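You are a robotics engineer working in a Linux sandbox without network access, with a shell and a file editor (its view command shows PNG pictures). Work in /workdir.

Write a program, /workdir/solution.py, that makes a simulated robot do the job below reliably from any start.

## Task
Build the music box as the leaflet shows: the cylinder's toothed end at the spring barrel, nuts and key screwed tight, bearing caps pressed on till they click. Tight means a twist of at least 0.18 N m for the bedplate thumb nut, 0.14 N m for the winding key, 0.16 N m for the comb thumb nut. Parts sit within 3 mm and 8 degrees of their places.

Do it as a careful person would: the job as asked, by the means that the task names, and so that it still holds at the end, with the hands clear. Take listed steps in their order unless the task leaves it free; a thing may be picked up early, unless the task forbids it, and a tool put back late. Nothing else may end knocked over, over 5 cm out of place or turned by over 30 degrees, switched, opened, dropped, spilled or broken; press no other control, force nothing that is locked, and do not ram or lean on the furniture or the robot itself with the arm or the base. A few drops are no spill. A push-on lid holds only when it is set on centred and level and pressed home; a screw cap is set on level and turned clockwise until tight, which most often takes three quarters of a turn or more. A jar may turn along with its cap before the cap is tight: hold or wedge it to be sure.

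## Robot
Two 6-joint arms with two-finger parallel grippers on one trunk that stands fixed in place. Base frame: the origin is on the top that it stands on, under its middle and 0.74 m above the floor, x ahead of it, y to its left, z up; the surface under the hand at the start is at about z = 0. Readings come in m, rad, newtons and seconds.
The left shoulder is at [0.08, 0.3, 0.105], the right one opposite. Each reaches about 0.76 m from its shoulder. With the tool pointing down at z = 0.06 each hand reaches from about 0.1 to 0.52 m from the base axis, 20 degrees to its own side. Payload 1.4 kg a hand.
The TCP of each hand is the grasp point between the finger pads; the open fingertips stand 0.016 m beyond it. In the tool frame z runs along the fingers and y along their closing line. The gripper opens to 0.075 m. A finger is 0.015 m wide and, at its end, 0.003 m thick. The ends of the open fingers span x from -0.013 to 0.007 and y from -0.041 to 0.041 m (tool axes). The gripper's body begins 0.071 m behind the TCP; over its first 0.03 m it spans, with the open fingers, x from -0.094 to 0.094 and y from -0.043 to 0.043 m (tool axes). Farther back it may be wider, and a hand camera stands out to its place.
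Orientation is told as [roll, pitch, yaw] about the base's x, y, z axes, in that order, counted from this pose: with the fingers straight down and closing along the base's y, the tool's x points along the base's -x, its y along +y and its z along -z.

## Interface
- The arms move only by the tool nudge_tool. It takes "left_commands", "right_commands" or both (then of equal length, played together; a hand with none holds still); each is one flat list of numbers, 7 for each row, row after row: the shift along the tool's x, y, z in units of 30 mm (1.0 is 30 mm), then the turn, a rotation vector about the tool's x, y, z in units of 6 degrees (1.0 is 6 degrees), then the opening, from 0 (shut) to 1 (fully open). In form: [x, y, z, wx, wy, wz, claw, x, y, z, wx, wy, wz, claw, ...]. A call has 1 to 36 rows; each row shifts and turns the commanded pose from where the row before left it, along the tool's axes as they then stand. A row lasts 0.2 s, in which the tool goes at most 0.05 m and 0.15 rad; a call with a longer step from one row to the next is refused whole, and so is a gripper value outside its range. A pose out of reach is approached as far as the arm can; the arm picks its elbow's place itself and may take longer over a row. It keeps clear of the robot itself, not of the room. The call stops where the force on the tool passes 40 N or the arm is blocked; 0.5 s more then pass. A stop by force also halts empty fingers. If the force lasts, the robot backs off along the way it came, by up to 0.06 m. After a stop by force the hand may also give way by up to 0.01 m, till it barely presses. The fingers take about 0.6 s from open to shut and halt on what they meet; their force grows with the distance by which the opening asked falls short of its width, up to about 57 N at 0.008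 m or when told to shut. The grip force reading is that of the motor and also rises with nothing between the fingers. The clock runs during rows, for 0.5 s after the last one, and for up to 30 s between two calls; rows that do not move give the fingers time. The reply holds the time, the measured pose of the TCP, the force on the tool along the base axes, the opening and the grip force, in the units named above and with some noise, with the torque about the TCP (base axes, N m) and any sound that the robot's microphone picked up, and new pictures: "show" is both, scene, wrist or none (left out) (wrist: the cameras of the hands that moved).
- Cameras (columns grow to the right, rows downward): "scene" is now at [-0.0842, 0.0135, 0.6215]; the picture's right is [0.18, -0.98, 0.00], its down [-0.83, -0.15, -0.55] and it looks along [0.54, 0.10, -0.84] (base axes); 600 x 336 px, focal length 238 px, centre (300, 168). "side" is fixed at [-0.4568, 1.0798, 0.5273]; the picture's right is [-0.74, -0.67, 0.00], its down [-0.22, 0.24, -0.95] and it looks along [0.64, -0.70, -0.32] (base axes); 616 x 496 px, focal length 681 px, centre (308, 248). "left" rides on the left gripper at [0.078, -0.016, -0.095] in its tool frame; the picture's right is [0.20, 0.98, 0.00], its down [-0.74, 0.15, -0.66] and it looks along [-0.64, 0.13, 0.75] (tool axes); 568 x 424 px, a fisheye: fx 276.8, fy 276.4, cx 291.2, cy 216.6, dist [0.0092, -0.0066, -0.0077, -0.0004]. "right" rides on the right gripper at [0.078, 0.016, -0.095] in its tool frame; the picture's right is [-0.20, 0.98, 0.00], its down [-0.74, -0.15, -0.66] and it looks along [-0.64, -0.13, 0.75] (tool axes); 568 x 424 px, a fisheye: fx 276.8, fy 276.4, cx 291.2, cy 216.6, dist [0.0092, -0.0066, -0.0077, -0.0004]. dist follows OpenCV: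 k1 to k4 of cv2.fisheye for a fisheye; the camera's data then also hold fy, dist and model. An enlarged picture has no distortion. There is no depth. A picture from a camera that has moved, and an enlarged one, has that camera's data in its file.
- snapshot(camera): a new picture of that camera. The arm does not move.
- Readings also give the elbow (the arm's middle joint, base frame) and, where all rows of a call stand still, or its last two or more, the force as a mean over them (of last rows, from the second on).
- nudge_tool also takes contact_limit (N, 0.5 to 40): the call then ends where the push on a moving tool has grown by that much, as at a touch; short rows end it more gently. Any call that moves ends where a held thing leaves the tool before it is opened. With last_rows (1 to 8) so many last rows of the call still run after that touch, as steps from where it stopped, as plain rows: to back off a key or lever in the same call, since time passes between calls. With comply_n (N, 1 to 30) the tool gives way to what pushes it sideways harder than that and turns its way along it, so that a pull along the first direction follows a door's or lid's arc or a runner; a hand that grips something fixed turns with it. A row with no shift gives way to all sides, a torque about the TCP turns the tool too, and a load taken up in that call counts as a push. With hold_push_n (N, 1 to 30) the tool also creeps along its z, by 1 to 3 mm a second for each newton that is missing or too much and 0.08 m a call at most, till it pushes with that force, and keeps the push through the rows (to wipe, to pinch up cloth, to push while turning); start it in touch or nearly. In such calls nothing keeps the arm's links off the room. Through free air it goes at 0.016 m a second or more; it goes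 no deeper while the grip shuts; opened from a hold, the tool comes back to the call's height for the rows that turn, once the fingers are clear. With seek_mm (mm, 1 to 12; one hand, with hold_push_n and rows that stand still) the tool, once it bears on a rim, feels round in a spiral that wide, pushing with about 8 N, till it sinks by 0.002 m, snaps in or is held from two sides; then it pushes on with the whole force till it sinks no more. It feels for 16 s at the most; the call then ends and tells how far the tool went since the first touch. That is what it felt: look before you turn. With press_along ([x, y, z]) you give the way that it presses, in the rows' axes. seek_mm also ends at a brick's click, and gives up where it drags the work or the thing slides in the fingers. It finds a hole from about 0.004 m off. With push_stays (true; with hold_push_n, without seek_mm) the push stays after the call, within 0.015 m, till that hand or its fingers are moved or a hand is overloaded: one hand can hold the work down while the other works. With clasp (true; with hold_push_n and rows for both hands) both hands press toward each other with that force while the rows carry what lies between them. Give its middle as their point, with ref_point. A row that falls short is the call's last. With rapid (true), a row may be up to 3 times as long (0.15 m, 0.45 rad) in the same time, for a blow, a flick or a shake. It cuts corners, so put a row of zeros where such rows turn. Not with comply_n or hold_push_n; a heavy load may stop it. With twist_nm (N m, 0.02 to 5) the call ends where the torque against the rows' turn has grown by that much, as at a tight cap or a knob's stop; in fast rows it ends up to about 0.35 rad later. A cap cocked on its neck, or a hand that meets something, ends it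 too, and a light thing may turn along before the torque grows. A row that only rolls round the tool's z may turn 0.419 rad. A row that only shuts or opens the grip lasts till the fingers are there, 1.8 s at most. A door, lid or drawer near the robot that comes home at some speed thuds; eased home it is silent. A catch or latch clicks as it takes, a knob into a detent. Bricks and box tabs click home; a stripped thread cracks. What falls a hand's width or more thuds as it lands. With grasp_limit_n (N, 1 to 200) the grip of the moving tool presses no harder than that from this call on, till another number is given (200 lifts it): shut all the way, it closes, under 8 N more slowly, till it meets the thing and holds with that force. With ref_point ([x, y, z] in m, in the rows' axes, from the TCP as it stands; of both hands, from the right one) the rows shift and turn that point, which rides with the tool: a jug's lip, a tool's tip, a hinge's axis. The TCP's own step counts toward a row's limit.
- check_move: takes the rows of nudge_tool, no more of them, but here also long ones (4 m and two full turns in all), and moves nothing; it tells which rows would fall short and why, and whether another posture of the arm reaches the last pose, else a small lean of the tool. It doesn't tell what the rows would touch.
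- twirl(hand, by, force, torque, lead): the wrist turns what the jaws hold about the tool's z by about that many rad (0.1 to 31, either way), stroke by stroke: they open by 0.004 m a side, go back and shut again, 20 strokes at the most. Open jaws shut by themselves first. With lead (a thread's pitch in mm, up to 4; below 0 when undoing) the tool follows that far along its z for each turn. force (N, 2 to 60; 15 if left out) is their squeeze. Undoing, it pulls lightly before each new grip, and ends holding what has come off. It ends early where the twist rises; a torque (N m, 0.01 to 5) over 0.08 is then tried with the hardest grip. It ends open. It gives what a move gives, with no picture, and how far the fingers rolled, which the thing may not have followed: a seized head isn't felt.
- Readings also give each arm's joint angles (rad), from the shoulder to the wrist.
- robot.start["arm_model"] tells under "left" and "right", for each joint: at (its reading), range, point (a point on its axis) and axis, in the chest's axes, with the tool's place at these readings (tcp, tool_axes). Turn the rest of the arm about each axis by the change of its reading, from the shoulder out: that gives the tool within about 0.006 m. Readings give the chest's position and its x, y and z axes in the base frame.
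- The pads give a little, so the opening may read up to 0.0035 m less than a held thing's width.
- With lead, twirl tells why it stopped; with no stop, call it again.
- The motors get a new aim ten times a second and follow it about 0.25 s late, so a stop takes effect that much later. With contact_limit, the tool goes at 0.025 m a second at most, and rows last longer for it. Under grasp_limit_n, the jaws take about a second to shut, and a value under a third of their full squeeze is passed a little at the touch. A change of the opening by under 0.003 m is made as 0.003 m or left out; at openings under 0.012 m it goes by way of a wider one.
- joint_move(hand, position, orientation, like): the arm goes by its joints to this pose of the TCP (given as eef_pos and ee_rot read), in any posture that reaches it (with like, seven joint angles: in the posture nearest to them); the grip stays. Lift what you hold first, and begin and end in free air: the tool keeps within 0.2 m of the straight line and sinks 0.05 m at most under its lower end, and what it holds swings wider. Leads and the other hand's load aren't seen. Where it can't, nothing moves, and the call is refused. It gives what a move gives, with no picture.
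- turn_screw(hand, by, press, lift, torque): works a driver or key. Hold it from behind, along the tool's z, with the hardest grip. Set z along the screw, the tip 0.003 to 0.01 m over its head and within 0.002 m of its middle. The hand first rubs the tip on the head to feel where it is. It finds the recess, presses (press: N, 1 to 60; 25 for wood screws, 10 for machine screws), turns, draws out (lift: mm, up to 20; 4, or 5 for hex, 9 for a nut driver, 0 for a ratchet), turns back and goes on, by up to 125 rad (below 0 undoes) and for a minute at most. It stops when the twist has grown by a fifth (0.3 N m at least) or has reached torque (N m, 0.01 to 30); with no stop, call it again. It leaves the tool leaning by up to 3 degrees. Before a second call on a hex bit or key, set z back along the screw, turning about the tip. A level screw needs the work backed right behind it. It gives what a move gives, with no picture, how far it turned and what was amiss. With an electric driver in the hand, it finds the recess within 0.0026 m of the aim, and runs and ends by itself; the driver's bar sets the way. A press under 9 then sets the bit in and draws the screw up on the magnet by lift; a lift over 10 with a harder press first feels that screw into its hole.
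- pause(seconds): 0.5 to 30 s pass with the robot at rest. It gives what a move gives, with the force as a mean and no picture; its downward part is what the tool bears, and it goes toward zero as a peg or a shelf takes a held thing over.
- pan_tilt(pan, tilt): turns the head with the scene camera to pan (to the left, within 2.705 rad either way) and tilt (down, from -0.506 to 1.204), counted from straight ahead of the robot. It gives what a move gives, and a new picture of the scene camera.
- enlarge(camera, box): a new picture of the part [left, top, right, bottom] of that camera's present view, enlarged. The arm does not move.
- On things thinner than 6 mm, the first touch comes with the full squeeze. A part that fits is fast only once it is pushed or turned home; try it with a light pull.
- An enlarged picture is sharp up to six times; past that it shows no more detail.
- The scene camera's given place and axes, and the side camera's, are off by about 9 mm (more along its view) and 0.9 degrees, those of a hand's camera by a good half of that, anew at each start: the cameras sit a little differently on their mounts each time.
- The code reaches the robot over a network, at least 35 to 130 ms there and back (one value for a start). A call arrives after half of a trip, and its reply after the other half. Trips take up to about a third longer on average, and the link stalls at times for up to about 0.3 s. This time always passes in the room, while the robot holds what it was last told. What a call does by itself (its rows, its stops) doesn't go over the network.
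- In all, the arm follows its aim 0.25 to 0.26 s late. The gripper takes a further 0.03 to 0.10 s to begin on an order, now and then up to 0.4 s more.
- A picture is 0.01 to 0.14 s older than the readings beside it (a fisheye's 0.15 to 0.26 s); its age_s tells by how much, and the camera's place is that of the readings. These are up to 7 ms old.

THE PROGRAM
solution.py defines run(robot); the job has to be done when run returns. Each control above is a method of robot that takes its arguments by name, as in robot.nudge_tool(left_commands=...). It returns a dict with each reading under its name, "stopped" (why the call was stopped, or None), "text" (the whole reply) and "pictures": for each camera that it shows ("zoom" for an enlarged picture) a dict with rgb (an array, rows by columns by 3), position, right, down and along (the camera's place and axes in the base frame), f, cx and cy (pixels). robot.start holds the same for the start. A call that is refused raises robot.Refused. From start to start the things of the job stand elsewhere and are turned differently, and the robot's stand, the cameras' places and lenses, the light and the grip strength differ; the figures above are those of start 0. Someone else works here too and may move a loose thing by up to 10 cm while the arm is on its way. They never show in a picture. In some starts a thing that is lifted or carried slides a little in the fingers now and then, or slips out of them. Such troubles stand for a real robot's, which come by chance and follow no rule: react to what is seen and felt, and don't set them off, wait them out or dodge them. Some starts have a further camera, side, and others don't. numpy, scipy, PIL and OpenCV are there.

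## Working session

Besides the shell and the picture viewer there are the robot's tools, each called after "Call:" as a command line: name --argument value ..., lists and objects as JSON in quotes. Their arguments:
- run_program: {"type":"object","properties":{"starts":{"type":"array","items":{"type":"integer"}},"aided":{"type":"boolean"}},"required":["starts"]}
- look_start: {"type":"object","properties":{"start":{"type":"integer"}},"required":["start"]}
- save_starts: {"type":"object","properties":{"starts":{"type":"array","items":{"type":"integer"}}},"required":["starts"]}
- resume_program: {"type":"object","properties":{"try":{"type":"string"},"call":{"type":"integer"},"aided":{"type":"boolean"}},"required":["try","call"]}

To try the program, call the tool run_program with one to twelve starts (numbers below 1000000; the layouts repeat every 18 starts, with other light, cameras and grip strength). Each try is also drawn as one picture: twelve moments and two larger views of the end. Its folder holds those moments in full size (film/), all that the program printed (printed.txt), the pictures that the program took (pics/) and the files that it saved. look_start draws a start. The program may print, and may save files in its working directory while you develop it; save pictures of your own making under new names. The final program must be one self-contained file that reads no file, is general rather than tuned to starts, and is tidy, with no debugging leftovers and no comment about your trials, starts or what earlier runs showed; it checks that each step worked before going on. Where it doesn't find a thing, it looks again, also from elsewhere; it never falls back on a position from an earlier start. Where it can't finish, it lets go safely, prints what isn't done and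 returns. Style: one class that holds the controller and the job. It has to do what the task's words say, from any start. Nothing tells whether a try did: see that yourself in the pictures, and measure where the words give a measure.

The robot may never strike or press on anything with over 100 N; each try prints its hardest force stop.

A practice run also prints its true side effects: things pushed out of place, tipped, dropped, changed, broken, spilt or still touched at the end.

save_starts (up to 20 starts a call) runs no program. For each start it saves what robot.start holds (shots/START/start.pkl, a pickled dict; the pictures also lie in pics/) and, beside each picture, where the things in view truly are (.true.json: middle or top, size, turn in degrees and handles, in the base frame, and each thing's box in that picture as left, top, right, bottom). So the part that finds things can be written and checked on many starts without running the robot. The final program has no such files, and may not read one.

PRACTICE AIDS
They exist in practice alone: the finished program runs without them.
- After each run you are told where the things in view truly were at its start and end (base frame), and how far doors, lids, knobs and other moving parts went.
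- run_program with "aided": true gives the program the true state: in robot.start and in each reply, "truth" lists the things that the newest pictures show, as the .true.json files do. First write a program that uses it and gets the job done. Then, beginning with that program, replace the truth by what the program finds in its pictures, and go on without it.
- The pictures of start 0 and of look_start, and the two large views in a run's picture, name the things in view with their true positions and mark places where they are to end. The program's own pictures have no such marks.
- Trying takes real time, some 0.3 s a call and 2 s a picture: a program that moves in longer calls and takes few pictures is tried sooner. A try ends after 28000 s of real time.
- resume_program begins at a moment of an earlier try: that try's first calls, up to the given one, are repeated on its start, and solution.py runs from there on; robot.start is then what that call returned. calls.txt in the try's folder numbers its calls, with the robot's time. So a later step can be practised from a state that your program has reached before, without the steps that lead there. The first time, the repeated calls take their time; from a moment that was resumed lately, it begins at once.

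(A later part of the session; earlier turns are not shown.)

```bash
cd /workdir; cat src/50_core.py src/70_plan.py
```

```text
# ---------------------------------------------------------------------------------------------------- the robot


class MusicBoxBuilder:
    """The controller and the job."""

    def __init__(self, robot):
        self.robot, self.reading, self.snapped, self.synced = robot, robot.start, False, None
        self.slots, self.errors, self.doubt = {}, np.zeros(0), np.zeros((0, 0))
        self.arms = {hand: self.make_arm(hand) for hand in SIDE}
        self.head = Record(name='scene', view=None, place=camera_pose(robot.start['pictures']['scene']))
        self.believe('scene', spread([0.009] * 3, [0.016] * 3))
        self.things, self.steps, self.failures = make_things(), make_steps(), []
        self.base, self.bedplate = self.things[:2]
        self.leaflet = Record(pose=at(0, 165, -6), share=0.0)
        self.table_colour, self.table_map = {}, np.zeros(TABLE.shape[:2])

    def make_arm(self, hand):
        G = read_pose(self.reading, hand)
        arm = Record(name=hand, q=read_joints(self.reading, hand), aim=G, opening=1.0, held=None, view=None, lag=np.zeros(6),
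                     trim=np.zeros((2, 6)), sag=np.zeros(6), push=0.0, mount=inv(G) @ camera_pose(self.reading['pictures'][hand]))
        for part, doubt in ARM_DOUBTS.items():
            self.believe((hand, part), doubt)
        self.believe((hand, 'slack'), spread(SLACK))
        return arm

    # ------------------------------------------------------------------------------------------------ the filter
    # It holds six numbers each for an arm's joint offsets, its foot, its camera's mount and its passing slack, for
    # the scene camera's mount, and for how far each thing lies from where it was first taken to be.

    def believe(self, key, covariance):
        """Starts an entry of the filter afresh."""
        if key not in self.slots:
            self.slots[key] = slice(len(self.errors), len(self.errors) + 6)
            self.errors, self.doubt = np.pad(self.errors, (0, 6)), np.pad(self.doubt, (0, 6))
        slot = self.slots[key]
        self.errors[slot] = self.doubt[slot, :] = self.doubt[:, slot] = 0
        self.doubt[slot, slot] = covariance

    def unsettle(self, key, covariance):
        self.doubt[self.slots[key], self.slots[key]] += covariance

    def error(self, *key):
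        return self.errors[self.slots[key if len(key) > 1 else key[0]]]

    def offsets(self, arm):
        return self.error(arm.name, 'joints') + self.error(arm.name, 'slack') - arm.lag

    def tool(self, arm, q=None):
        """Where the tool truly is, now or at the joint readings q."""
        q = arm.q if q is None else q
        return nudged(np.eye(4), self.error(arm.name, 'foot')) @ forward(arm.name, q + self.offsets(arm))[0]

    def joints_for(self, arm, G):
        return inverse(arm.name, inv(nudged(np.eye(4), self.error(arm.name, 'foot'))) @ G) - self.offsets(arm)

    def mount(self, arm):
        return nudged(arm.mount, self.error(arm.name, 'mount'))

    def camera(self, eye):
        return nudged(eye.place, self.error('scene')) if eye is self.head else self.tool(eye) @ self.mount(eye)

    def place_of(self, thing):
        """Where a thing is. Its home is given in its host's frame: the room, another thing or the camera of a hand."""
        own = nudged(thing.home, self.error(thing.name))
        if thing.host is None:
            return own
        return (self.camera(thing.host) if thing.state == 'held' else self.place_of(thing.host)) @ own

    def in_hand(self, arm):
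        return inv(self.tool(arm)) @ self.place_of(arm.held)

    def expect(self, eye, thing):
        """The pose in which a camera should see a thing (None: its own fingers), and how each error would change it."""
        H = np.zeros((6, len(self.errors)))
        seen = inv(self.mount(eye)) if thing is None else inv(self.camera(eye)) @ self.place_of(thing)
        carrier = thing
        while carrier is not None and carrier is not eye:
            H[:, self.slots[carrier.name]] = adjoint(inv(self.place_of(thing)) @ self.place_of(carrier))
            carrier = carrier.host
        if carrier is None:
            H[:, self.slots['scene' if eye is self.head else (eye.name, 'mount')]] = -adjoint(inv(seen))
        if carrier is None and thing is not None and eye is not self.head:
            joints = -adjoint(inv(self.mount(eye) @ seen)) @ jacobian(eye.name, eye.q + self.offsets(eye))
            H[:, self.slots[eye.name, 'joints']] = H[:, self.slots[eye.name, 'slack']] = joints
            H[:, self.slots[eye.name, 'foot']] = -adjoint(inv(self.place_of(thing)))
        return seen, H

    def learn(self, eye, thing, fit, noise):
        """Takes a fitted pose into the filter."""
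        before = self.errors.copy()
        for _ in range(3):
            seen, H = self.expect(eye, thing)
            gain = self.doubt @ H.T @ np.linalg.inv(np.eye(6) + fit.information @ (H @ self.doubt @ H.T + noise))
            self.errors = before + gain @ (fit.information @ (gap(seen, fit.pose) + H @ (self.errors - before)) + fit.pull)
        self.doubt -= gain @ fit.information @ H @ self.doubt
        self.doubt = (self.doubt + self.doubt.T) / 2

    def put(self, thing, M, shift, swing, host=None, level=(0.0003, 0.003)):
        """Notes that a thing rests at about M, on the table or on its host."""
        axes = adjoint(pose(M[:3, :3].T))
        thing.host, thing.home, thing.state = host, M, 'loose' if host is None else 'fitted'
        rocking = spread([0] * 5, thing.wobble * (M[2, 2] < 0.5))
        self.believe(thing.name, axes @ spread(shift, shift, level[0], level[1], level[1], swing) @ axes.T + rocking)

    # ------------------------------------------------------------------------------------------------ calls

    def call(self, name, **arguments):
        reply = getattr(self.robot, name)(**arguments)
        if 'left_eef_pos' in reply:
            self.reading, self.snapped = reply, self.snapped or 'snap' in reply['text'].partition('heard:')[2].split('\n')[0]
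            for arm in self.arms.values():
                self.follow(arm, read_joints(reply, arm.name))
        for eye in (self.head, *self.arms.values()):
            if eye.name in reply.get('pictures', {}):
                eye.view = make_view(reply['pictures'][eye.name])
                eye.place = camera_pose(reply['pictures'][eye.name])
        return reply

    def follow(self, arm, q):
        """Keeps the play in the gears and the passing slack in step with the readings."""
        step = q - arm.q
        arm.q, arm.lag = q, np.clip(arm.lag + step, -BACKLASH, BACKLASH)
        kept = np.exp(-np.linalg.norm(step) / 0.4 - 0.15 * (np.abs(step) > 0.002))
        slot = self.slots[arm.name, 'slack']
        self.errors[slot] *= kept
        self.doubt[slot, :] *= kept[:, None]
        self.doubt[:, slot] *= kept
        self.doubt[slot, slot] += spread(SLACK * np.sqrt(1 - kept ** 2))

    def resync(self, arm):
        """Makes the commanded pose known by setting it to the reading; that of the other arm is then no longer known.
        If it is refused, the next move goes by the reading."""
        hand, arm.aim, arm.sag, self.synced = arm.name, read_pose(self.reading, arm.name), np.zeros(6), None
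        try:
            self.call('joint_move', hand=hand, position=list(self.reading[hand + '_eef_pos']),
                      orientation=list(self.reading[hand + '_ee_rot']), like=list(self.reading[hand + '_joint angles']))
            self.synced = arm
        except self.robot.Refused:
            pass

    def rows(self, arm, aims):
        numbers = []
        for before, aim in zip([arm.aim, *aims], aims):
            numbers += [*map(float, gap(before, aim) / ROW_UNITS), float(arm.opening)]
        return numbers

    def play(self, arm, aims, look=False, **options):
        """Runs the commanded poses, one a row. False if the arm was stopped or fell short."""
        aims = list(aims) + list(aims[-1:] or [arm.aim]) * (3 if look or not aims else 0)
        for first in range(0, len(aims), 36):
            part = aims[first:first + 36]
            reply = self.call('nudge_tool', show='wrist' if look and first + 36 >= len(aims) else 'none',
                              **{arm.name + '_commands': self.rows(arm, part)}, **options)
            arm.aim = part[-1]
            if reply['stopped'] or 'out of reach' in reply['text']:
                self.resync(arm)
                if look:
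                    self.call('snapshot', camera=arm.name)
                return False
        return True

    # ------------------------------------------------------------------------------------------------ moving

    def friction(self, arm, q):
        """How far each joint's aim has to lead it for it to turn forward (first row) and backward (second row)."""
        _, points, _ = forward(arm.name, q)
        reach = (points[2:4] - points[1]) @ heading(q[0])
        load = abs(reach @ [12.0, 21.0])
        ahead = np.array([6.5, 3 + 1.5 * load, 14, 13, 13.5, 14])
        behind = np.array([6.5, 3 + 3.1 * load, 20.5, 14, 14, 14])
        return np.array([ahead, -behind]) * 1e-3 + arm.trim

    def sag(self, arm, q):
        """How far each joint's aim has to lead it to bear what the hand holds, or to press it down."""
        if not arm.held:
            return np.zeros(6)
        G, points, axes = forward(arm.name, q)
        centre = apply(G @ self.in_hand(arm), arm.held.model.middle)
        return np.cross(axes, centre - points)[:, 2] * (arm.held.weight - arm.push) / STIFFNESS

    def drive(self, arm, route, pace=1.0, look=False, free=True, **options):
        """Takes the joints through the readings in route, leading each one by its friction and its load. Moves that
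        are free of contact correct that lead."""
        if not (len(route) and np.isfinite(route).all()):
            if look:
                self.play(arm, [], look)
            return False
        if self.synced is not arm:
            self.resync(arm)
        lead, q, aims = inverse(arm.name, arm.aim) - arm.q - arm.sag, arm.q, [arm.aim]
        start, way = arm.q, np.zeros(6)
        for goal in route:
            moving = np.abs(goal - q) > 5e-4
            way = np.where(moving, np.sign(goal - q), way)
            lead, arm.sag = np.where(moving, np.where(way > 0, *self.friction(arm, goal)), lead), self.sag(arm, goal)
            aims.append(forward(arm.name, np.clip(goal + lead + arm.sag, JOINT_LOW, JOINT_HIGH))[0])
            q = goal
        done = self.play(arm, paced(aims, pace), look, **options)
        if done and free and self.synced is arm:
            short = np.clip(q - arm.q, -0.012, 0.012) * (way != 0)
            moved = np.abs(arm.q - start) > 0.001
            arm.trim += short * np.where(np.array([way > 0, way < 0]), np.where(moved, 0.6, 1.0), 0.15)
            arm.trim = arm.trim.clip(-0.03, 0.03)
        return done

    def settle(self, arm, goal, point=np.zeros(3), within=(0.001, 0.001, 0.001, 0.015, 0.015, 0.015), tries=5):
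        """Brings the tool to goal, moving as few joints as will do. point rides with the tool and is what has to be
        within the given bounds, along and about the axes of the room. Gives what is left, in units of those bounds."""
        end = self.joints_for(arm, goal)
        if joint_room(end) < -0.02 or np.abs(end - arm.q).max() > 0.4:
            return np.inf
        for attempt in range(tries + 1):
            G = self.tool(arm)
            frame = adjoint(pose(G[:3, :3], -G[:3, :3] @ point)) / np.array(within)[:, None]
            miss, J = frame @ gap(G, goal), frame @ jacobian(arm.name, arm.q)
            if not np.abs(miss).max() > 1 or attempt == tries:
                break
            change = fewest_joints(J, miss)
            if not self.drive(arm, [arm.q + change if np.abs(change).max() < 0.1 else self.joints_for(arm, goal)], 0.4):
                break
        return np.abs(miss).max()

    def line_to(self, arm, goal):
        """Joint readings along the straight way to goal, as far as it is in reach."""
        start = self.tool(arm)
        step, swing = goal[:3, 3] - start[:3, 3], turn_vector(goal[:3, :3] @ start[:3, :3].T)
        count = int(max(np.linalg.norm(step) / 0.012, np.linalg.norm(swing) / 0.1)) + 1
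        route = [self.joints_for(arm, pose(turn(swing * k / count) @ start[:3, :3], start[:3, 3] + step * k / count))
                 for k in range(1, count + 1)]
        return list(itertools.takewhile(lambda q: joint_room(q) > -0.03, route))

    def within_reach(self, arm, G):
        """G, drawn in or pushed out as far as the arm needs."""
        out = unit((G[:3, 3] - arm_foot(arm.name)) * [1, 1, 0])
        options = shifted(G, np.outer(sorted(np.arange(-45, 46, 3) * MM, key=abs), out))
        return options[np.argmax(np.minimum(comfort(arm.name, self.joints_for(arm, options)), 0.02))]

    def route(self, arm, end):
        """Joint readings that lead to end, clear of everything; none if there is no way. It starts from the direct swing
        of the joints, and raises, shifts and tips the hand no more than it must. Near its ends it settles for less room."""
        count, world = 2 * int(np.abs(end - arm.q).max() / 0.12) + 2, self.world()
        ends, ease = np.array([(0, 0, 0, 0), (count, 0, 0, 0)]), min(0.02, *comfort(arm.name, np.array([arm.q, end]))) - 0.02
        over = np.array([[self.clearances(arm, shifted(self.tool(arm, q), 0.012 * k * Z), world) for k in range(8)] for q in (arm.q, end)])

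        def joints(node):
            q = arm.q + (end - arm.q) * node[0] / count
            G, out = self.tool(arm, q), heading(q[0])
            return self.joints_for(arm, pose(turn(np.cross(out, Z) * 0.1 * node[3]) @ G[:3, :3],
                                             G[:3, 3] + 0.012 * node[1] * Z + 0.015 * node[2] * out))

        def free(care, node):
            q, away = joints(node), np.abs(node - ends).max(1).astype(int)
            least = np.min([care * ROUTE_ROOM, *[rooms[0] - 0.002 + 0.6 * care * (rooms[k] - rooms[0]).clip(0)
                                                 for rooms, k in zip(over, away) if k < len(rooms)]], axis=0)
            return comfort(arm.name, q) > ease and (self.clearances(arm, self.tool(arm, q), world) > least).all()

        for care, stride in ((1, 1), (1, 3), (0.4, 1), (0.4, 3)):
            way = lattice_way(*ends, functools.partial(free, care), stride)
            if len(way):
                return [joints(node) for node in taut(way, functools.partial(free, care))]
        return []

    def travel(self, arm, goal, look=False):
        end = self.joints_for(arm, goal)
        return joint_room(end) > -0.02 and self.drive(arm, self.route(arm, end), 0.6 if arm.held else 1.0, look)

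    def grip(self, arm, width, look=False, **options):
        """Opens or shuts the fingers to width."""
        arm.opening = float(np.clip(width / FULL_OPENING, 0, 1))
        self.play(arm, [arm.aim] * 2, look, **options)

    def width(self, arm):
        return self.reading[arm.name + '_grip_width']

    def park(self, arm, swing=1.2):
        goal = tool_pose(arm_foot(arm.name) + 0.3 * heading(swing * SIDE[arm.name]) + 0.15 * Z, swing * SIDE[arm.name], 0.2)
        if np.linalg.norm(gap(self.tool(arm), goal)[:3]) > 0.05:
            self.travel(arm, goal)

    # ------------------------------------------------------------------------------------------------ keeping clear

    def world(self, without=()):
        """The solids and the surface points of what the hand must not touch."""
        pieces = [Record(place=np.eye(4), model=FIXTURES)]
        if self.base.state != 'lost':
            pieces.append(Record(place=self.place_of(self.base) @ self.leaflet.pose, model=LEAFLET))
        pieces += [Record(place=self.place_of(thing), model=thing.model) for thing in self.things
                   if thing.state in ('loose', 'fitted') and not any(thing is other for other in without)]
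        return pieces

    def clearances(self, arm, G, world, width=None):
        """The least distances of the hand at G, with what it holds, from the things in world and from the table."""
        width = self.width(arm) if arm.held else arm.opening * FULL_OPENING if width is None else width
        movers = [(G, hand_model(round(width / MM)))] + ([(G @ self.in_hand(arm), arm.held.model)] if arm.held else [])
        return np.array([min(distance(model, M, piece.model, piece.place) for M, model in movers for piece in world),
                         min(apply(M, model.points)[:, 2].min() for M, model in movers)])
    # ------------------------------------------------------------------------------------------------ planning

    def first(self, kind):
        return next(thing for thing in self.things if thing.kind == kind)

    def seats(self, step, thing):
        """All the poses in which a thing would sit right, in its host's frame."""
        return step.seat @ (yaws(24) if step.free else thing.likes)

    def at_rest(self, thing):
        """Where a thing lies, leaving out how far it is tipped, unless it has fallen and is propped up."""
        M = self.place_of(thing)
        level = pose(resting(thing, M)[:3, :3], M[:3, 3])
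        return M if thing.fallen and np.linalg.norm(gap(level, M)) > 0.1 else level

    def effort(self, grasps, places, moves, least, slew=0.0):
        """How awkward it is to hold a thing at places, by grasp and by arm; infinite where it cannot be done. The hand
        also has to make each of the moves from there, for which it is taken to have at least the room least."""
        grasps = np.array(grasps)
        heights = np.einsum('...j,gjk->...gk', places[..., 2, :], grasps)
        usable = heights[..., 2] < -0.5
        usable[usable] = (heights[usable][:, :3] @ HAND_HULL.T).min(-1) + heights[usable][:, 3] > -0.0008
        *where, which = np.nonzero(usable)
        G, out = slewed(places[tuple(where)] @ grasps[which], slew), np.full((*usable.shape, 2), np.inf)
        for number, arm in enumerate(self.arms.values()):
            q = self.joints_for(arm, G)
            fine = joint_room(q) > 0
            held, q, cost = G[fine], q[fine], np.full(len(G), np.inf)
            room = np.min([comfort(arm.name, q), *[comfort(arm.name, self.joints_for(arm, move(held))).clip(least) for move in moves]], axis=0)
            cost[fine] = np.where(room > 0.015, 0.1 / room.clip(0.015) + 0.5 * q[:, 4] ** 2 + 6 * (1 + held[:, 2, 2]), np.inf)
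            for _, M in [failure for failure in self.failures if failure[0] is arm]:
                cost += 3 * np.exp(-np.square((G - M)[:, :3] / [0.4, 0.4, 0.4, 0.03]).sum((1, 2)))
            out[usable, number] = cost
        return out.reshape(*usable.shape[:-1], -1)

    def crowding(self, thing, grip, place, given, slew=0.0):
        """A cost that grows as the open hand comes near other things, with the thing held at place; and as the
        thing itself does, unless that place is given."""
        G, world, hand = slewed(place @ grip.pose, slew), self.world([thing]), open_hand(grip)
        room = min(distance(hand, G, piece.model, piece.place) for piece in world)
        if not given:
            room = min(room, *[distance(thing.model, place, piece.model, piece.place) + 0.004 for piece in world])
        if room < 0.0002 or slew and distance(hand, G, thing.model, place) < 0.001:
            return np.inf
        return max(0, 0.005 / room - 0.5) + max(0, 3 - 100 * distance(hand, G, FIXTURES, at()))

    def picking(self, grasps, places, slew=0.0):
        return self.effort(grasps, places, [lambda G: G @ at(z=-35), lambda G: shifted(G, 0.012 * Z)], 0.02, slew)

    def seating(self, step, grasps, seats):
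        steep = np.einsum('sj,gj->sg', seats[:, 2], np.array(grasps)[:, :, 2]) > -0.83
        return 1.5 * self.effort(grasps, seats, [lambda G: shifted(G, Z * (step.depth + 0.01))], -1) + 2 * steep.repeat(2, 1)

    def best_seat(self, arm, step, width):
        """Which of its seats suits the held thing best, as it lies in the fingers; None if none will do."""
        grip = Record(pose=inv(self.in_hand(arm)), width=width)
        seats = self.place_of(self.first(step.host)) @ self.seats(step, arm.held)
        costs = self.seating(step, [grip.pose], seats)[:, list(self.arms).index(arm.name)]
        costs = [cost + self.crowding(arm.held, grip, seat, True) if np.isfinite(cost) else cost for cost, seat in zip(costs, seats)]
        return int(np.argmin(costs)) if np.isfinite(min(costs)) else None

    def free_places(self, thing):
        """Poses in which a thing could be set down for a while."""
        bare = (cv2.medianBlur(self.table_map.astype(np.float32), 5) > 0.5) & (TABLE[..., 0] > 0.06)
        bare = cv2.distanceTransform(bare.astype(np.uint8), cv2.DIST_L2, 3)
        spots, room = TABLE[::6, ::6].reshape(-1, 3), bare[::6, ::6].ravel() * CELL
        for piece in self.world([thing]):
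            room = np.minimum(room, clearance(piece.model.solids, apply(inv(piece.place), spots + 0.008 * Z)))
        out = np.array([np.linalg.norm(spots - arm_foot(hand), axis=1) for hand in SIDE])
        good = (room > 0.6 * thing.model.radius + 0.02) & (out.min(0) > 0.18) & (out.min(0) < 0.46)
        order = np.argsort(-(np.minimum(room, 0.07) + 0.05 * (out.max(0) < 0.5) - 0.1 * np.abs(out.min(0) - 0.33))[good])
        ways = [way for rest in [*rests_of(thing), *thing.perches * thing.tipped] for way in yaws(1 if folds(thing, rest) > 8 else 12) @ rest]
        return [pose(p=spot) @ way for spot in spots[good][order[:90]] for way in ways]

    def plan(self, step, thing, relays=()):
        """The cheapest way from where a thing lies to its seat, as a cost and a list of carries. It may be set down
        at the relays, to be taken up in another way or by the other hand. A light thing may be taken askew, as the
        closing fingers turn it square."""
        seats = self.place_of(self.first(step.host)) @ self.seats(step, thing)
        here, below = self.at_rest(thing), resting(thing, self.place_of(thing))
        lying = np.array([here if np.abs(here - below).max() > 0.005 else below, *relays])[:, None] @ thing.likes
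        present = [thing.host.grip, Record(pose=inv(self.in_hand(thing.host)))] if thing.state == 'held' else []
        present = [Record(pose=grip.pose, width=present[0].width, final=False) for grip in present]
        options = present + thing.grips + thing.rings * thing.tipped
        holds, grasps = [(grip, arm) for grip in options for arm in self.arms.values()], [grip.pose for grip in options]
        slews = [0] if thing.weight or not relays else [0, *np.outer([1, -1], [0.2, 0.3, 0.4, 0.47, 0.55]).flat]
        places = [np.vstack([lying[0]] * len(slews)), *lying[1:], seats]
        costs = [np.vstack([self.picking(grasps, lying[0], slew) + 15 * abs(slew) for slew in slews]), *self.picking(grasps, lying)[1:],
                 self.seating(step, grasps, seats) + [0 if grip.final else np.inf for grip, _ in holds]]
        slews = np.repeat(slews, len(thing.likes))
        for cost, place in zip(costs, lying[:, 0, :3, 3]):
            cost += (1 + thing.weight) * (np.linalg.norm(place - lying[0, 0, :3, 3]) + np.linalg.norm(place - seats[0, :3, 3]))
        if present:
            costs[0][:] = np.inf
            costs[0][0, list(SIDE).index(thing.host.name):4:2] = CARRY, 0
        least, checked = np.array([cost.min(0) for cost in costs]), {(0, 0, hold) for hold in range(2 * len(present))}
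        while True:
            ahead, choices = least[-1], []
            for _ in range(3 if relays else 0):
                onward = least[:-1] + CARRY + ahead
                via = np.vstack([least[:-1] + onward.min(1).clip(None, NO_WAY)[:, None], least[-1]])
                via[0] = np.inf
                ahead, choices = via.min(0), [(via.argmin(0), onward.argmin(1)), *choices]
            total = least[0] + CARRY + ahead
            if not np.isfinite(total.min()):
                return np.inf, []
            hold, start, visits = total.argmin(), 0, []
            for ends, next_holds in [*choices, (np.full(len(holds), len(lying)), None)]:
                visits += [(place, costs[place][:, hold].argmin(), hold) for place in (start, ends[hold])]
                if ends[hold] == len(lying):
                    break
                start, hold = ends[hold], next_holds[ends[hold]]
            if checked.issuperset(visits):
                return total.min(), [Record(grip=holds[hold][0], arm=holds[hold][1], like=thing.likes[like % len(thing.likes)],
                                            slew=slews[like], goal=places[end][variant], last=end == len(lying))
                                     for (_, like, hold), (end, variant, _) in zip(visits[::2], visits[1::2])]
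            for place, like, hold in set(visits) - checked:
                costs[place][like, hold] += self.crowding(thing, holds[hold][0], places[place][like], place in (0, len(lying)),
                                                          slews[like] if place == 0 else 0)
                least[place] = costs[place].min(0)
                checked.add((place, like, hold))

    def choose(self, step):
        """The loose thing to use for a step, and its carries. One that lies on the box comes first."""
        things = [thing for thing in self.things if thing.kind == step.kind and thing.state == 'loose']
        things = [thing for thing in things if self.middle(thing)[2] > 0.03] or things
        plans = [(*self.plan(step, thing), thing) for thing in things]
        if min(plan[0] for plan in plans) > 10:
            plans = [(*self.plan(step, thing, self.free_places(thing)), thing) for thing in things]
        cost, carries, thing = min(plans, key=lambda plan: plan[0])
        return thing, carries if cost < NO_WAY else []
```

```bash
cd /workdir; cat src/60_see.py
```

```text
    # ------------------------------------------------------------------------------------------------ seeing

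    def zoom(self, eye, point, grain=0.0002):
        """An enlarged view around a point of the room, with about grain metres to a pixel there."""
        view, seen = eye.view, apply(inv(self.camera(eye)), point)
        half = view.size / 2 if eye is self.head else np.full(2, view.size[0] / 2)
        half = half / np.clip(np.linalg.norm(seen) / grain / view.focus[0], 1.6, 6)
        middle = np.clip(project(view, seen), half, view.size - half)
        reply = self.call('enlarge', camera=eye.name, box=[float(v) for v in (*(middle - half), *(middle + half))])
        return make_view(reply['pictures']['zoom'])

    def blur(self, eye, thing):
        """How far a thing may be from where a camera expects it."""
        H = self.expect(eye, thing)[1][:3]
        return np.sqrt(np.trace(H @ self.doubt @ H.T))

    def cover(self, eye, thing):
        """The solids that may hide a thing from a camera, in that camera's frame."""
        back = inv(self.camera(eye))
        pieces = [placed(other.model, back @ self.place_of(other)) for other in self.things
                  if other is not thing and other.state != 'lost' and (other is not self.base or thing.state == 'loose')
                  and np.linalg.norm(self.place_of(other)[:3, 3] - self.place_of(thing)[:3, 3])
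                  < other.model.radius + thing.model.radius + 0.05]
        return join(*pieces).solids + self.robot_solids(eye)

    def robot_solids(self, eye):
        """The robot's hands and links, in a camera's frame. A hand's own fingers also spoil the edges in front of them."""
        back, solids = inv(self.camera(eye)), []
        for arm in self.arms.values():
            hand = placed(hand_model(round(self.width(arm) / MM)), back @ self.tool(arm)).solids
            joints = apply(back, forward(arm.name, arm.q)[1]) / MM
            links = [hull(np.vstack([a + LINK, b + LINK])).solids[0] for a, b in zip(joints[:3], joints[1:4])]
            if arm is eye:
                fingers = [apply(inv(self.mount(arm)), piece * MM) / MM for piece in hand_corners(self.width(arm) / MM)[:4]]
                hand, links = [hull(np.vstack([piece, 0.8 * piece])).solids[0] for piece in fingers] + hand[4:-1], links[:2]
            solids += hand + links
        return solids

    def search_fit(self, piece, view, seen, doubt, cover):
        """Fits a shape whose outline may lie many pixels from where it is expected."""
        reach = 3 * pixel_doubt(visible_edges(piece, seen, view, cover), doubt)[1].max(initial=0)
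        best = fit_pose(piece, [view], seen, doubt, cover, reaches=(7, 4, 3, 2))
        if reach < 7 or best.share > 0.85:
            return best
        twists = np.random.default_rng(0).multivariate_normal(np.zeros(6), doubt, min(int(reach), 24))
        slid = [slide_search(piece, nudged(seen, twist), view, min(reach, 40), cover) for twist in [np.zeros(6), *twists]]
        for _, start in sorted(slid, key=lambda pair: -pair[0])[:10]:
            fit = fit_pose(piece, [view], seen, doubt, cover, start, (8, 6, 4, 3, 2))
            best = max(best, fit, key=lambda fit: fit.share - 0.01 * fit.surprise ** 2)
            if best.share > 0.85:
                break
        return best

    def measure(self, eye, thing, close=None, least=0.5):
        """Fits a thing (None: the fingers) in the camera's last picture, and in the enlarged one if that is given,
        and learns from it. False if it is not there."""
        seen, H = self.expect(eye, thing)
        piece = finger_edges(self.width(eye) / MM) if thing is None else thing.model
        cover = () if thing is None else self.cover(eye, thing)
        size = 0.04 if thing is None else thing.model.radius
        noise = spread([0.00015] * 3, [0.001 + 0.0002 / size] * 3)
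        noise[:3, :3] += np.outer(*[inv(seen)[:3, 3] * (0.001 + 0.00005 / size)] * 2)
        doubt = H @ self.doubt @ H.T + noise
        fit = self.search_fit(piece, close if eye is self.head else eye.view, seen, doubt, cover)
        if close is not None:
            fit = fit_pose(piece, [eye.view, close], seen, doubt, cover, fit.pose, (9, 6, 4, 3, 2))
        if fit.share < least * (thing.plain if thing else 1) or fit.count < 20 or fit.surprise > 7:
            return False
        self.learn(eye, thing, fit, noise)
        return True

    def colours(self, eye, view):
        """The view's colours as they differ from the table's."""
        if view.tones is None:
            tones = np.log(cv2.GaussianBlur(np.asarray(view.rgb, np.float32), (0, 0), 0.7) + 4)
            view.tones = np.dstack([tones[..., 0] - tones[..., 1], tones[..., 2] - tones[..., 1], tones[..., 1]])
        if eye.name not in self.table_colour:
            points = apply(inv(self.camera(eye)), TABLE[40:130:2, 60:340:2].reshape(-1, 3))
            tones = pick_colours(view.tones, project(view, points[in_picture(view, points)]))
            self.table_colour[eye.name] = np.median(tones[np.argsort(tones @ [1, 0.3, 0])[:len(tones) // 3]], axis=0)
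        return view.tones - np.float32(self.table_colour[eye.name])

    def likeness(self, eye, view, colour, ground='table'):
        """How likely each pixel is to have a colour, where the usual one is that of the ground."""
        if (colour, ground) not in view.likeness:
            own, bare = (np.exp(-0.5 * np.square((self.colours(eye, view) - middle) / sigma).sum(-1))
                         for middle, sigma in np.float32([COLOURS[colour], COLOURS[ground]]))
            view.likeness[colour, ground] = own / (own + (0.03 if colour == ground else 2 * bare + 0.01))
        return view.likeness[colour, ground]

    def overlap(self, eye, view, thing, seen, cover, ground='table'):
        """How well a thing's silhouette at seen agrees with the patch of its colour, and how much of it is bare ground.
        Steel has the colour of much else, so on the table it also has to stand alone."""
        model, centre = thing.model, inv(seen)[:3, 3]
        pixels = project(view, apply(seen, model.points))
        margin = 0.2 * np.ptp(pixels, axis=0).min()
        grid = np.stack(np.meshgrid(*np.linspace(pixels.min(0) - margin, pixels.max(0) + margin, 44).T), -1).reshape(-1, 2)
        sights = rays(view, grid) * (np.linalg.norm(centre) + model.radius)
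        inside = hidden(model.solids, apply(inv(seen), sights), centre, 0)
        shown = in_picture(view, sights, 1) & ~hidden(cover, unit(sights) * np.linalg.norm(centre), np.zeros(3), 0)
        own, bare = (pick_colours(self.likeness(eye, view, colour, ground), grid) * shown for colour in (thing.colour, ground))
        spill = own[~inside].sum() * (4 if 'bell' in thing.kind else 1)
        agreement = own[inside].sum() / ((inside & shown).sum() + spill + 0.3 * (inside & ~shown).sum() + 1)
        if 'steel' in thing.colour and ground == 'table':
            agreement *= min(1, bare[~inside].sum() / (0.87 * (shown & ~inside).sum() + 1)) ** 2
        return agreement, bare[inside].sum() / max(1, inside.sum())

    def wrong_way(self, eye, view, thing, seen):
        """Whether a cylinder shows its black disc at the other end; its outline is nearly the same both ways."""
        if thing.kind != 'cylinder':
            return False
        points = np.vstack([spin(0, np.arange(16) * np.pi / 8) @ [side * x, radius, 0]
                            for side in (1, -1) for x, radius in ((0.0565, 0.013), (0.053, 0.02), (0.0495, 0.017))])
        shown = ~hidden(thing.model.solids, points, inv(seen)[:3, 3], 0) & in_picture(view, apply(seen, points))
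        blue = pick_colours(self.colours(eye, view), project(view, apply(seen, points)))[:, 1]
        return (shown * np.sign(points[:, 0])) @ np.clip(blue + 0.1, -0.3, 0.3) < 0

    def try_spot(self, eye, view, thing, spot, rest, floor):
        """The best fit of a thing that lies on a floor at about spot, with its quality."""
        back, model, fold = inv(self.camera(eye)), thing.model, folds(thing, rest)
        middle = apply(rest, model.middle) * [1, 1, 0]
        grain = np.linalg.norm(apply(back, spot)) / view.focus[0]
        blur = float(np.clip(round(max(0.0015, 0.02 * model.radius) / grain), 1, 4))
        count = int(2 * np.pi * model.radius / (3 * blur * grain * fold)) + 1
        starts = [back @ pose(turn(Z * yaw), [*spot[:2], floor.height]) @ shifted(rest, -middle)
                  for yaw in np.arange(count) * 2 * np.pi / fold / count]
        cover = [s for s in self.known_solids(eye, [thing]) if hidden([s], apply(back, spot)[None], np.zeros(3), model.radius)[0]]
        slid = [slide_search(model, M, view, min(0.008 + 0.4 * model.radius, 0.05) / grain, cover, blur) for M in starts]
        starts = [start for _, start in sorted(slid, key=lambda s: -s[0])[:3]]
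        if fold == 1:
            starts.append(slide_search(model, starts[0] @ reversal(thing, rest), view, 0.03 / grain, cover, blur)[1])
        places = [(self.laid_down(eye, thing, start, floor), floor.rough) for start in starts]
        for M, _ in places[:len(places) * thing.fallen]:
            propped = self.propped(eye, thing, M)
            if np.abs(gap(M, propped)).max() > 0.003:
                places.append((self.camera(eye) @ slide_search(model, back @ propped, view, 0.015 / grain, cover, blur)[1], ROUGH))
        axes, fits = adjoint(pose(rest[:3, :3].T)), []
        for M, rough in places:
            doubt = axes @ spread(0.005, 0.005, 0.003 + 0.02 * rough, [0.03 + rough] * 2, 0.15) @ axes.T + spread([0] * 5, thing.wobble)
            reaches = (5 * int(blur) + 4,) * 2 * bool(rough) + (3 * int(blur) + 2, 4, 3, 2)
            fits.append(self.rate(eye, view, thing, fit_pose(model, [view], back @ M, doubt, cover, reaches=reaches), cover, floor, rough))
        return max(fits, key=lambda fit: fit.merit)

    def rate(self, eye, view, thing, fit, cover, floor, rough):
        """Gives a fit its quality, which tells whether the thing is there, and its merit, which tells how it lies."""
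        fit.floor, fit.rough = floor, rough
        fit.quality = fit.share * self.overlap(eye, view, thing, fit.pose, cover, floor.colour)[0] * (fit.count > 15)
        fit.quality *= 0.5 if self.wrong_way(eye, view, thing, fit.pose) else 1 / thing.plain if (self.camera(eye) @ fit.pose)[2, 2] > 0.5 else 1
        fit.merit = fit.quality * (np.sqrt(fit.count) if thing.fallen else 1)
        return fit

    def propped(self, eye, thing, M):
        """The pose in which a thing that is seen at about M would lie on the other things, on the same line of sight."""
        origin, middle = self.camera(eye)[:3, 3], apply(M, thing.model.middle)
        offsets = apply(M, thing.model.points) - middle
        solids = join(*[placed(piece.model, piece.place) for piece in self.world([thing])[2:]]).solids
        for _ in range(3):
            heights = (tops(solids, middle + offsets) - offsets[:, 2] - SLOPES @ offsets.T).max(1)
            middle = origin + (middle - origin) * (heights.min() - origin[2]) / (middle - origin)[2]
        return pose(turn(np.cross(SLOPES[heights.argmin()], Z)) @ M[:3, :3], middle) @ pose(p=-thing.model.middle)

    def laid_down(self, eye, thing, seen, floor):
        """The pose in which a thing rests on a floor on the line of sight through seen."""
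        C = self.camera(eye)
        M, sight = resting(thing, C @ seen, floor.height), C[:3, :3] @ seen[:3, 3]
        return pose(M[:3, :3], C[:3, 3] + sight * (M[2, 3] - C[2, 3]) / sight[2])

    def floors(self, things):
        """The faces on which things may lie, each with the cells that it covers: the table and, for what has fallen,
        the tops of the box. rough tells how far a thing may be tipped there."""
        floors = [Record(height=0.0, colour='table', rough=0.0, cells=self.table_top() > 0)]
        for host in (self.base, self.bedplate):
            if any(thing.fallen for thing in things) and host.state == ('loose' if host is self.base else 'fitted'):
                M, slab = self.place_of(host), host.model.solids[0]
                top = M[2, 3] + slab[2, 3]
                cells = clearance([slab], apply(inv(M), TABLE + Z * (top - 0.002))) < 0.001
                floors[-1].cells &= ~cells
                floors.append(Record(height=top, colour=host.colour, rough=ROUGH, cells=cells))
        return floors

    def known_solids(self, eye, without=()):
        """The robot and all that has been found, in a camera's frame."""
        back = inv(self.camera(eye))
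        return join(*[placed(piece.model, back @ piece.place) for piece in self.world(without)]).solids + self.robot_solids(eye)

    def peaks(self, eye, view, floor, values, size, least):
        """The places over a floor, best first, at which a view has a patch of high values that nothing known accounts for."""
        cells = TABLE + (floor.height + 0.011) * Z
        seen = apply(inv(self.camera(eye)), cells)
        amount = np.float32(pick_colours(values, project(view, seen)) * in_picture(view, seen, 2))
        if floor.height:
            amount *= cv2.dilate(floor.cells.astype(np.uint8), np.ones((5, 5)))
        some, margin = amount > 0.1, 0.003 if floor.height else 0.012 if eye is self.head else 0.005
        amount[some] *= ~hidden(self.known_solids(eye), seen[some], np.zeros(3), margin)
        middle, around = (cv2.GaussianBlur(amount, (0, 0), share * size / CELL) for share in (0.3, 1.2))
        amount = (middle - 1.4 * around) * floor.cells
        best = (amount == cv2.dilate(amount, np.ones((7, 7)))) & (amount > least)
        return cells[best][np.argsort(-amount[best])]

    def table_top(self):
        """Which cells lie in reach, and well within the outline of all the bare table that has been seen."""
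        bare = cv2.morphologyEx((self.table_map > 0.6).astype(np.uint8), cv2.MORPH_OPEN, np.ones((9, 9)))
        if bare.any():
            bare = cv2.erode(cv2.fillConvexPoly(bare, cv2.convexHull(cv2.findNonZero(bare)), 1), np.ones((5, 5)))
        return bare * (np.min([np.linalg.norm(TABLE - arm_foot(hand), axis=-1) for hand in SIDE], axis=0) < 0.7)

    def sighting(self, eye, view, thing, floor, near=None):
        """The best fit of a thing where a view shows its colour: at the likeliest places, or at the one by near."""
        size = np.prod(np.ptp(thing.model.points, axis=0)) ** (1 / 3)
        spots = self.peaks(eye, view, floor, self.likeness(eye, view, thing.colour, floor.colour), size, 0.06)
        spots = spots[:3] if near is None else spots[np.linalg.norm(spots - near, axis=1) < thing.model.radius + 0.005][:1]
        fits = [self.try_spot(eye, view, thing, spot, rest, floor) for spot in spots for rest in rests_of(thing)]
        return max(fits, key=lambda fit: fit.merit, default=Record(quality=0.0))

    def note_found(self, eye, thing, fit):
        M = self.camera(eye) @ fit.pose if fit.rough else self.laid_down(eye, thing, fit.pose, fit.floor)
        self.put(thing, M, 0.03, 0.2, level=(0.0003 + 0.04 * fit.rough, 0.003 + fit.rough))
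        self.learn(eye, thing, fit, spread([0.001] * 3, [0.01 + 0.001 / thing.model.radius] * 3))

    def in_sight(self, eye, thing):
        """Whether a camera's last picture should show a thing well."""
        seen = apply(inv(self.camera(eye)), self.middle(thing)[None])
        cover = self.robot_solids(eye) if thing is self.base else self.known_solids(eye, [thing])
        return (in_picture(eye.view, seen, 25)[0] and (eye is self.head or np.linalg.norm(seen) < 0.45)
                and not hidden(cover, seen, np.zeros(3), 0.01)[0])

    def recheck(self, eye):
        """Measures the loose things whose place a camera knows only roughly, and gives up those that have gone."""
        for thing in self.things:
            if thing.state == 'loose' and self.in_sight(eye, thing):
                rough = self.blur(eye, thing) > 0.007 or thing is self.base and eye is self.head
                if not (rough and self.measure(eye, thing, self.zoom(eye, self.middle(thing), 0.0005), 0.6)):
                    if self.overlap(eye, eye.view, thing, self.expect(eye, thing)[0], self.robot_solids(eye))[1] > 0.75:
                        thing.state = 'lost'

    def fit_leaflet(self):
        """Finds where the leaflet stands behind the base."""
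        base, cover = self.expect(self.head, self.base)[0], self.robot_solids(self.head)
        for x in range(-180, 181, 40):
            fit = self.search_fit(LEAFLET_SHEET, self.head.view, base @ at(x, 165, -6), spread(0.015, 0.02, 0.004, 0.015, 0.01, 0.04), cover)
            if fit.share > self.leaflet.share and fit.count > 70:
                self.leaflet = Record(pose=inv(base) @ fit.pose, share=fit.share)

    def scan(self, eye):
        """Looks for the lost things in a camera's last picture."""
        seen, bare = apply(inv(self.camera(eye)), TABLE), self.likeness(eye, eye.view, 'table')
        self.table_map = np.maximum(self.table_map, pick_colours(bare, project(eye.view, seen)) * in_picture(eye.view, seen))
        self.recheck(eye)
        for thing in (self.base, self.bedplate):
            if thing.state == 'lost':
                fit = max([self.sighting(eye, eye.view, thing, floor) for floor in self.floors([thing])], key=lambda fit: fit.quality)
                if fit.quality > GOOD_FIT:
                    self.note_found(eye, thing, fit)
        if self.base.state != 'lost':
            if eye is self.head and self.leaflet.share < 0.8:
                self.fit_leaflet()
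            for floor in self.floors(self.lost()):
                lost = [thing for thing in self.lost() if thing is not self.bedplate and (thing.fallen or not floor.height)]
                if lost:
                    self.sort_out(eye, lost, floor)

    def sort_out(self, eye, lost, floor):
        """Enlarges whatever is not accounted for on a floor, and matches it with the lost things."""
        found, odd = [], 1 - self.likeness(eye, eye.view, 'table')
        if floor.height:
            odd = np.max([self.likeness(eye, eye.view, thing.colour, floor.colour) for thing in lost], axis=0)
        for blob in self.peaks(eye, eye.view, floor, odd, 0.022, 0.08 if floor.height else 0.18)[:40]:
            if not any(clearance(solids, blob) < 0.012 for solids, _ in found):
                close = self.zoom(eye, blob, 0.0005)
                fits = {(thing.kind, thing.tipped): thing for thing in lost}
                fits = {key: self.sighting(eye, close, thing, floor, blob) for key, thing in fits.items()}
                fits = [fits[thing.kind, thing.tipped] for thing in lost]
                fit, thing = max(zip(fits, lost), key=lambda pair: pair[0].quality)
                if fit.quality > GOOD_FIT:
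                    found.append((placed(thing.model, self.camera(eye) @ fit.pose).solids, fits))
        qualities = np.reshape([fit.quality for _, fits in found for fit in fits], (-1, len(lost)))
        for row, column in zip(*linear_sum_assignment(qualities ** 2, True)):
            if qualities[row, column] > max(GOOD_FIT, 0.85 * qualities[row].max()):
                self.note_found(eye, lost[column], found[row][1][column])

    def lost(self):
        return [thing for thing in self.things if thing.state == 'lost']

    def look_round(self, point, distances, margin=0.03):
        """Takes pictures of a point from three sides with the nearer hand, and gives its arm each time."""
        arm = min(self.arms.values(), key=lambda arm: np.linalg.norm(point - arm_foot(arm.name)))
        self.clear_way(arm)
        arm.opening = 1.0
        options = self.viewpoints(arm, point, distances, margin=margin)
        for roll in (0, 1.0, -1.0)[:len(options)]:
            if self.travel(arm, min(options, key=lambda option: abs(option[1][5] - roll) + abs(option[1][4]))[0], look=True):
                yield arm

    def looks(self):
        """Takes one picture of the table after another, each from somewhere else, and gives the camera each time."""
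        for pans, swings, twists in (((0.55, -0.45), (1.3, 0.6, -0.1), (0,)), ((0.9, 0.05, -0.8), (1.7, 0.9, 0.2, -0.7), (0,)),
                                     ((0.3,), (1.3, 0.6, -0.1, -0.8), (1.5, -1.5))):
            for arm in self.arms.values():
                self.park(arm)
            for pan in pans:
                self.call('pan_tilt', pan=pan, tilt=0.95)
                yield self.head
            for thing in self.lost():
                if thing.fallen and thing.home is not None:
                    yield from self.look_round(self.middle(thing if len(pans) == 2 else self.base) * [1, 1, 0.3], (0.24, 0.3))
            for arm in self.arms.values():
                self.clear_way(arm)
                for twist, swing in itertools.product(twists, np.multiply(swings, SIDE[arm.name])):
                    arm.opening = 1.0
                    if self.travel(arm, tool_pose(arm_foot(arm.name) + 0.28 * heading(swing) + 0.15 * Z, swing + twist, 0.3), True):
                        yield arm

    def find(self, things):
        """Looks round until none of the things is lost. False if some are not found."""
        looks = self.looks()
        while any(thing.state == 'lost' for thing in things):
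            eye = next(looks, None)
            if eye is None:
                return False
            self.scan(eye)
        return True

    def viewpoints(self, arm, point, distances, leans=(-0.3, 0.0, 0.3, 0.55), margin=0.03, rise=0.3):
        """Reachable tool poses, with their joint readings, from which the hand's camera sees point above its fingers."""
        toward = np.arctan2(*(point - arm_foot(arm.name))[1::-1])
        poses = []
        for yaw, lean, far in itertools.product(toward + np.linspace(-1.8, 1.8, 13), leans, distances):
            G = tool_pose(np.zeros(3), yaw, lean)
            poses.append(shifted(G, point - apply(G @ self.mount(arm), unit(np.array([0, -rise, 1])) * far)))
        poses, world = np.array(poses), self.world()
        joints = self.joints_for(arm, poses)
        return [(G, q) for G, q in zip(poses, joints)
                if G[2, 3] > 0.1 and comfort(arm.name, q) > 0.08 and self.clearances(arm, G, world).min() > margin]

    def calibrate(self, arm):
        """Looks at the largest thing in reach from several sides, until the arm's errors are known."""
        self.clear_way(arm)
        arm.opening = 1.0
        for thing in sorted([thing for thing in self.things if thing.state == 'loose'], key=lambda thing: -thing.model.radius):
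            middle = self.middle(thing) * [1, 1, 0.6]
            options = self.viewpoints(arm, middle, (0.26, 0.32, 0.4), margin=0.045)
            if len(options) > 8:
                break
        for roll, pitch in ((0, 0.3), (-1.3, 0), (1.3, 0), (0, -0.3), (0.7, 0.55), (-0.7, 0.55)):
            def cost(option):
                G, q = option
                return abs(q[5] - roll) + abs(q[1:4].sum() - np.pi + pitch) + 8 * np.linalg.norm(G[:3, 3] - middle)
            if options and self.travel(arm, options.pop(int(np.argmin([cost(option) for option in options])))[0], look=True):
                self.measure(arm, None, self.zoom(arm, apply(self.tool(arm), [0, 0, -0.01])) if roll == 0 else None, 0.7)
                if self.measure(arm, thing, None if thing is self.base else self.zoom(arm, middle, 0.0005), 0.72):
                    self.scan(arm)
```

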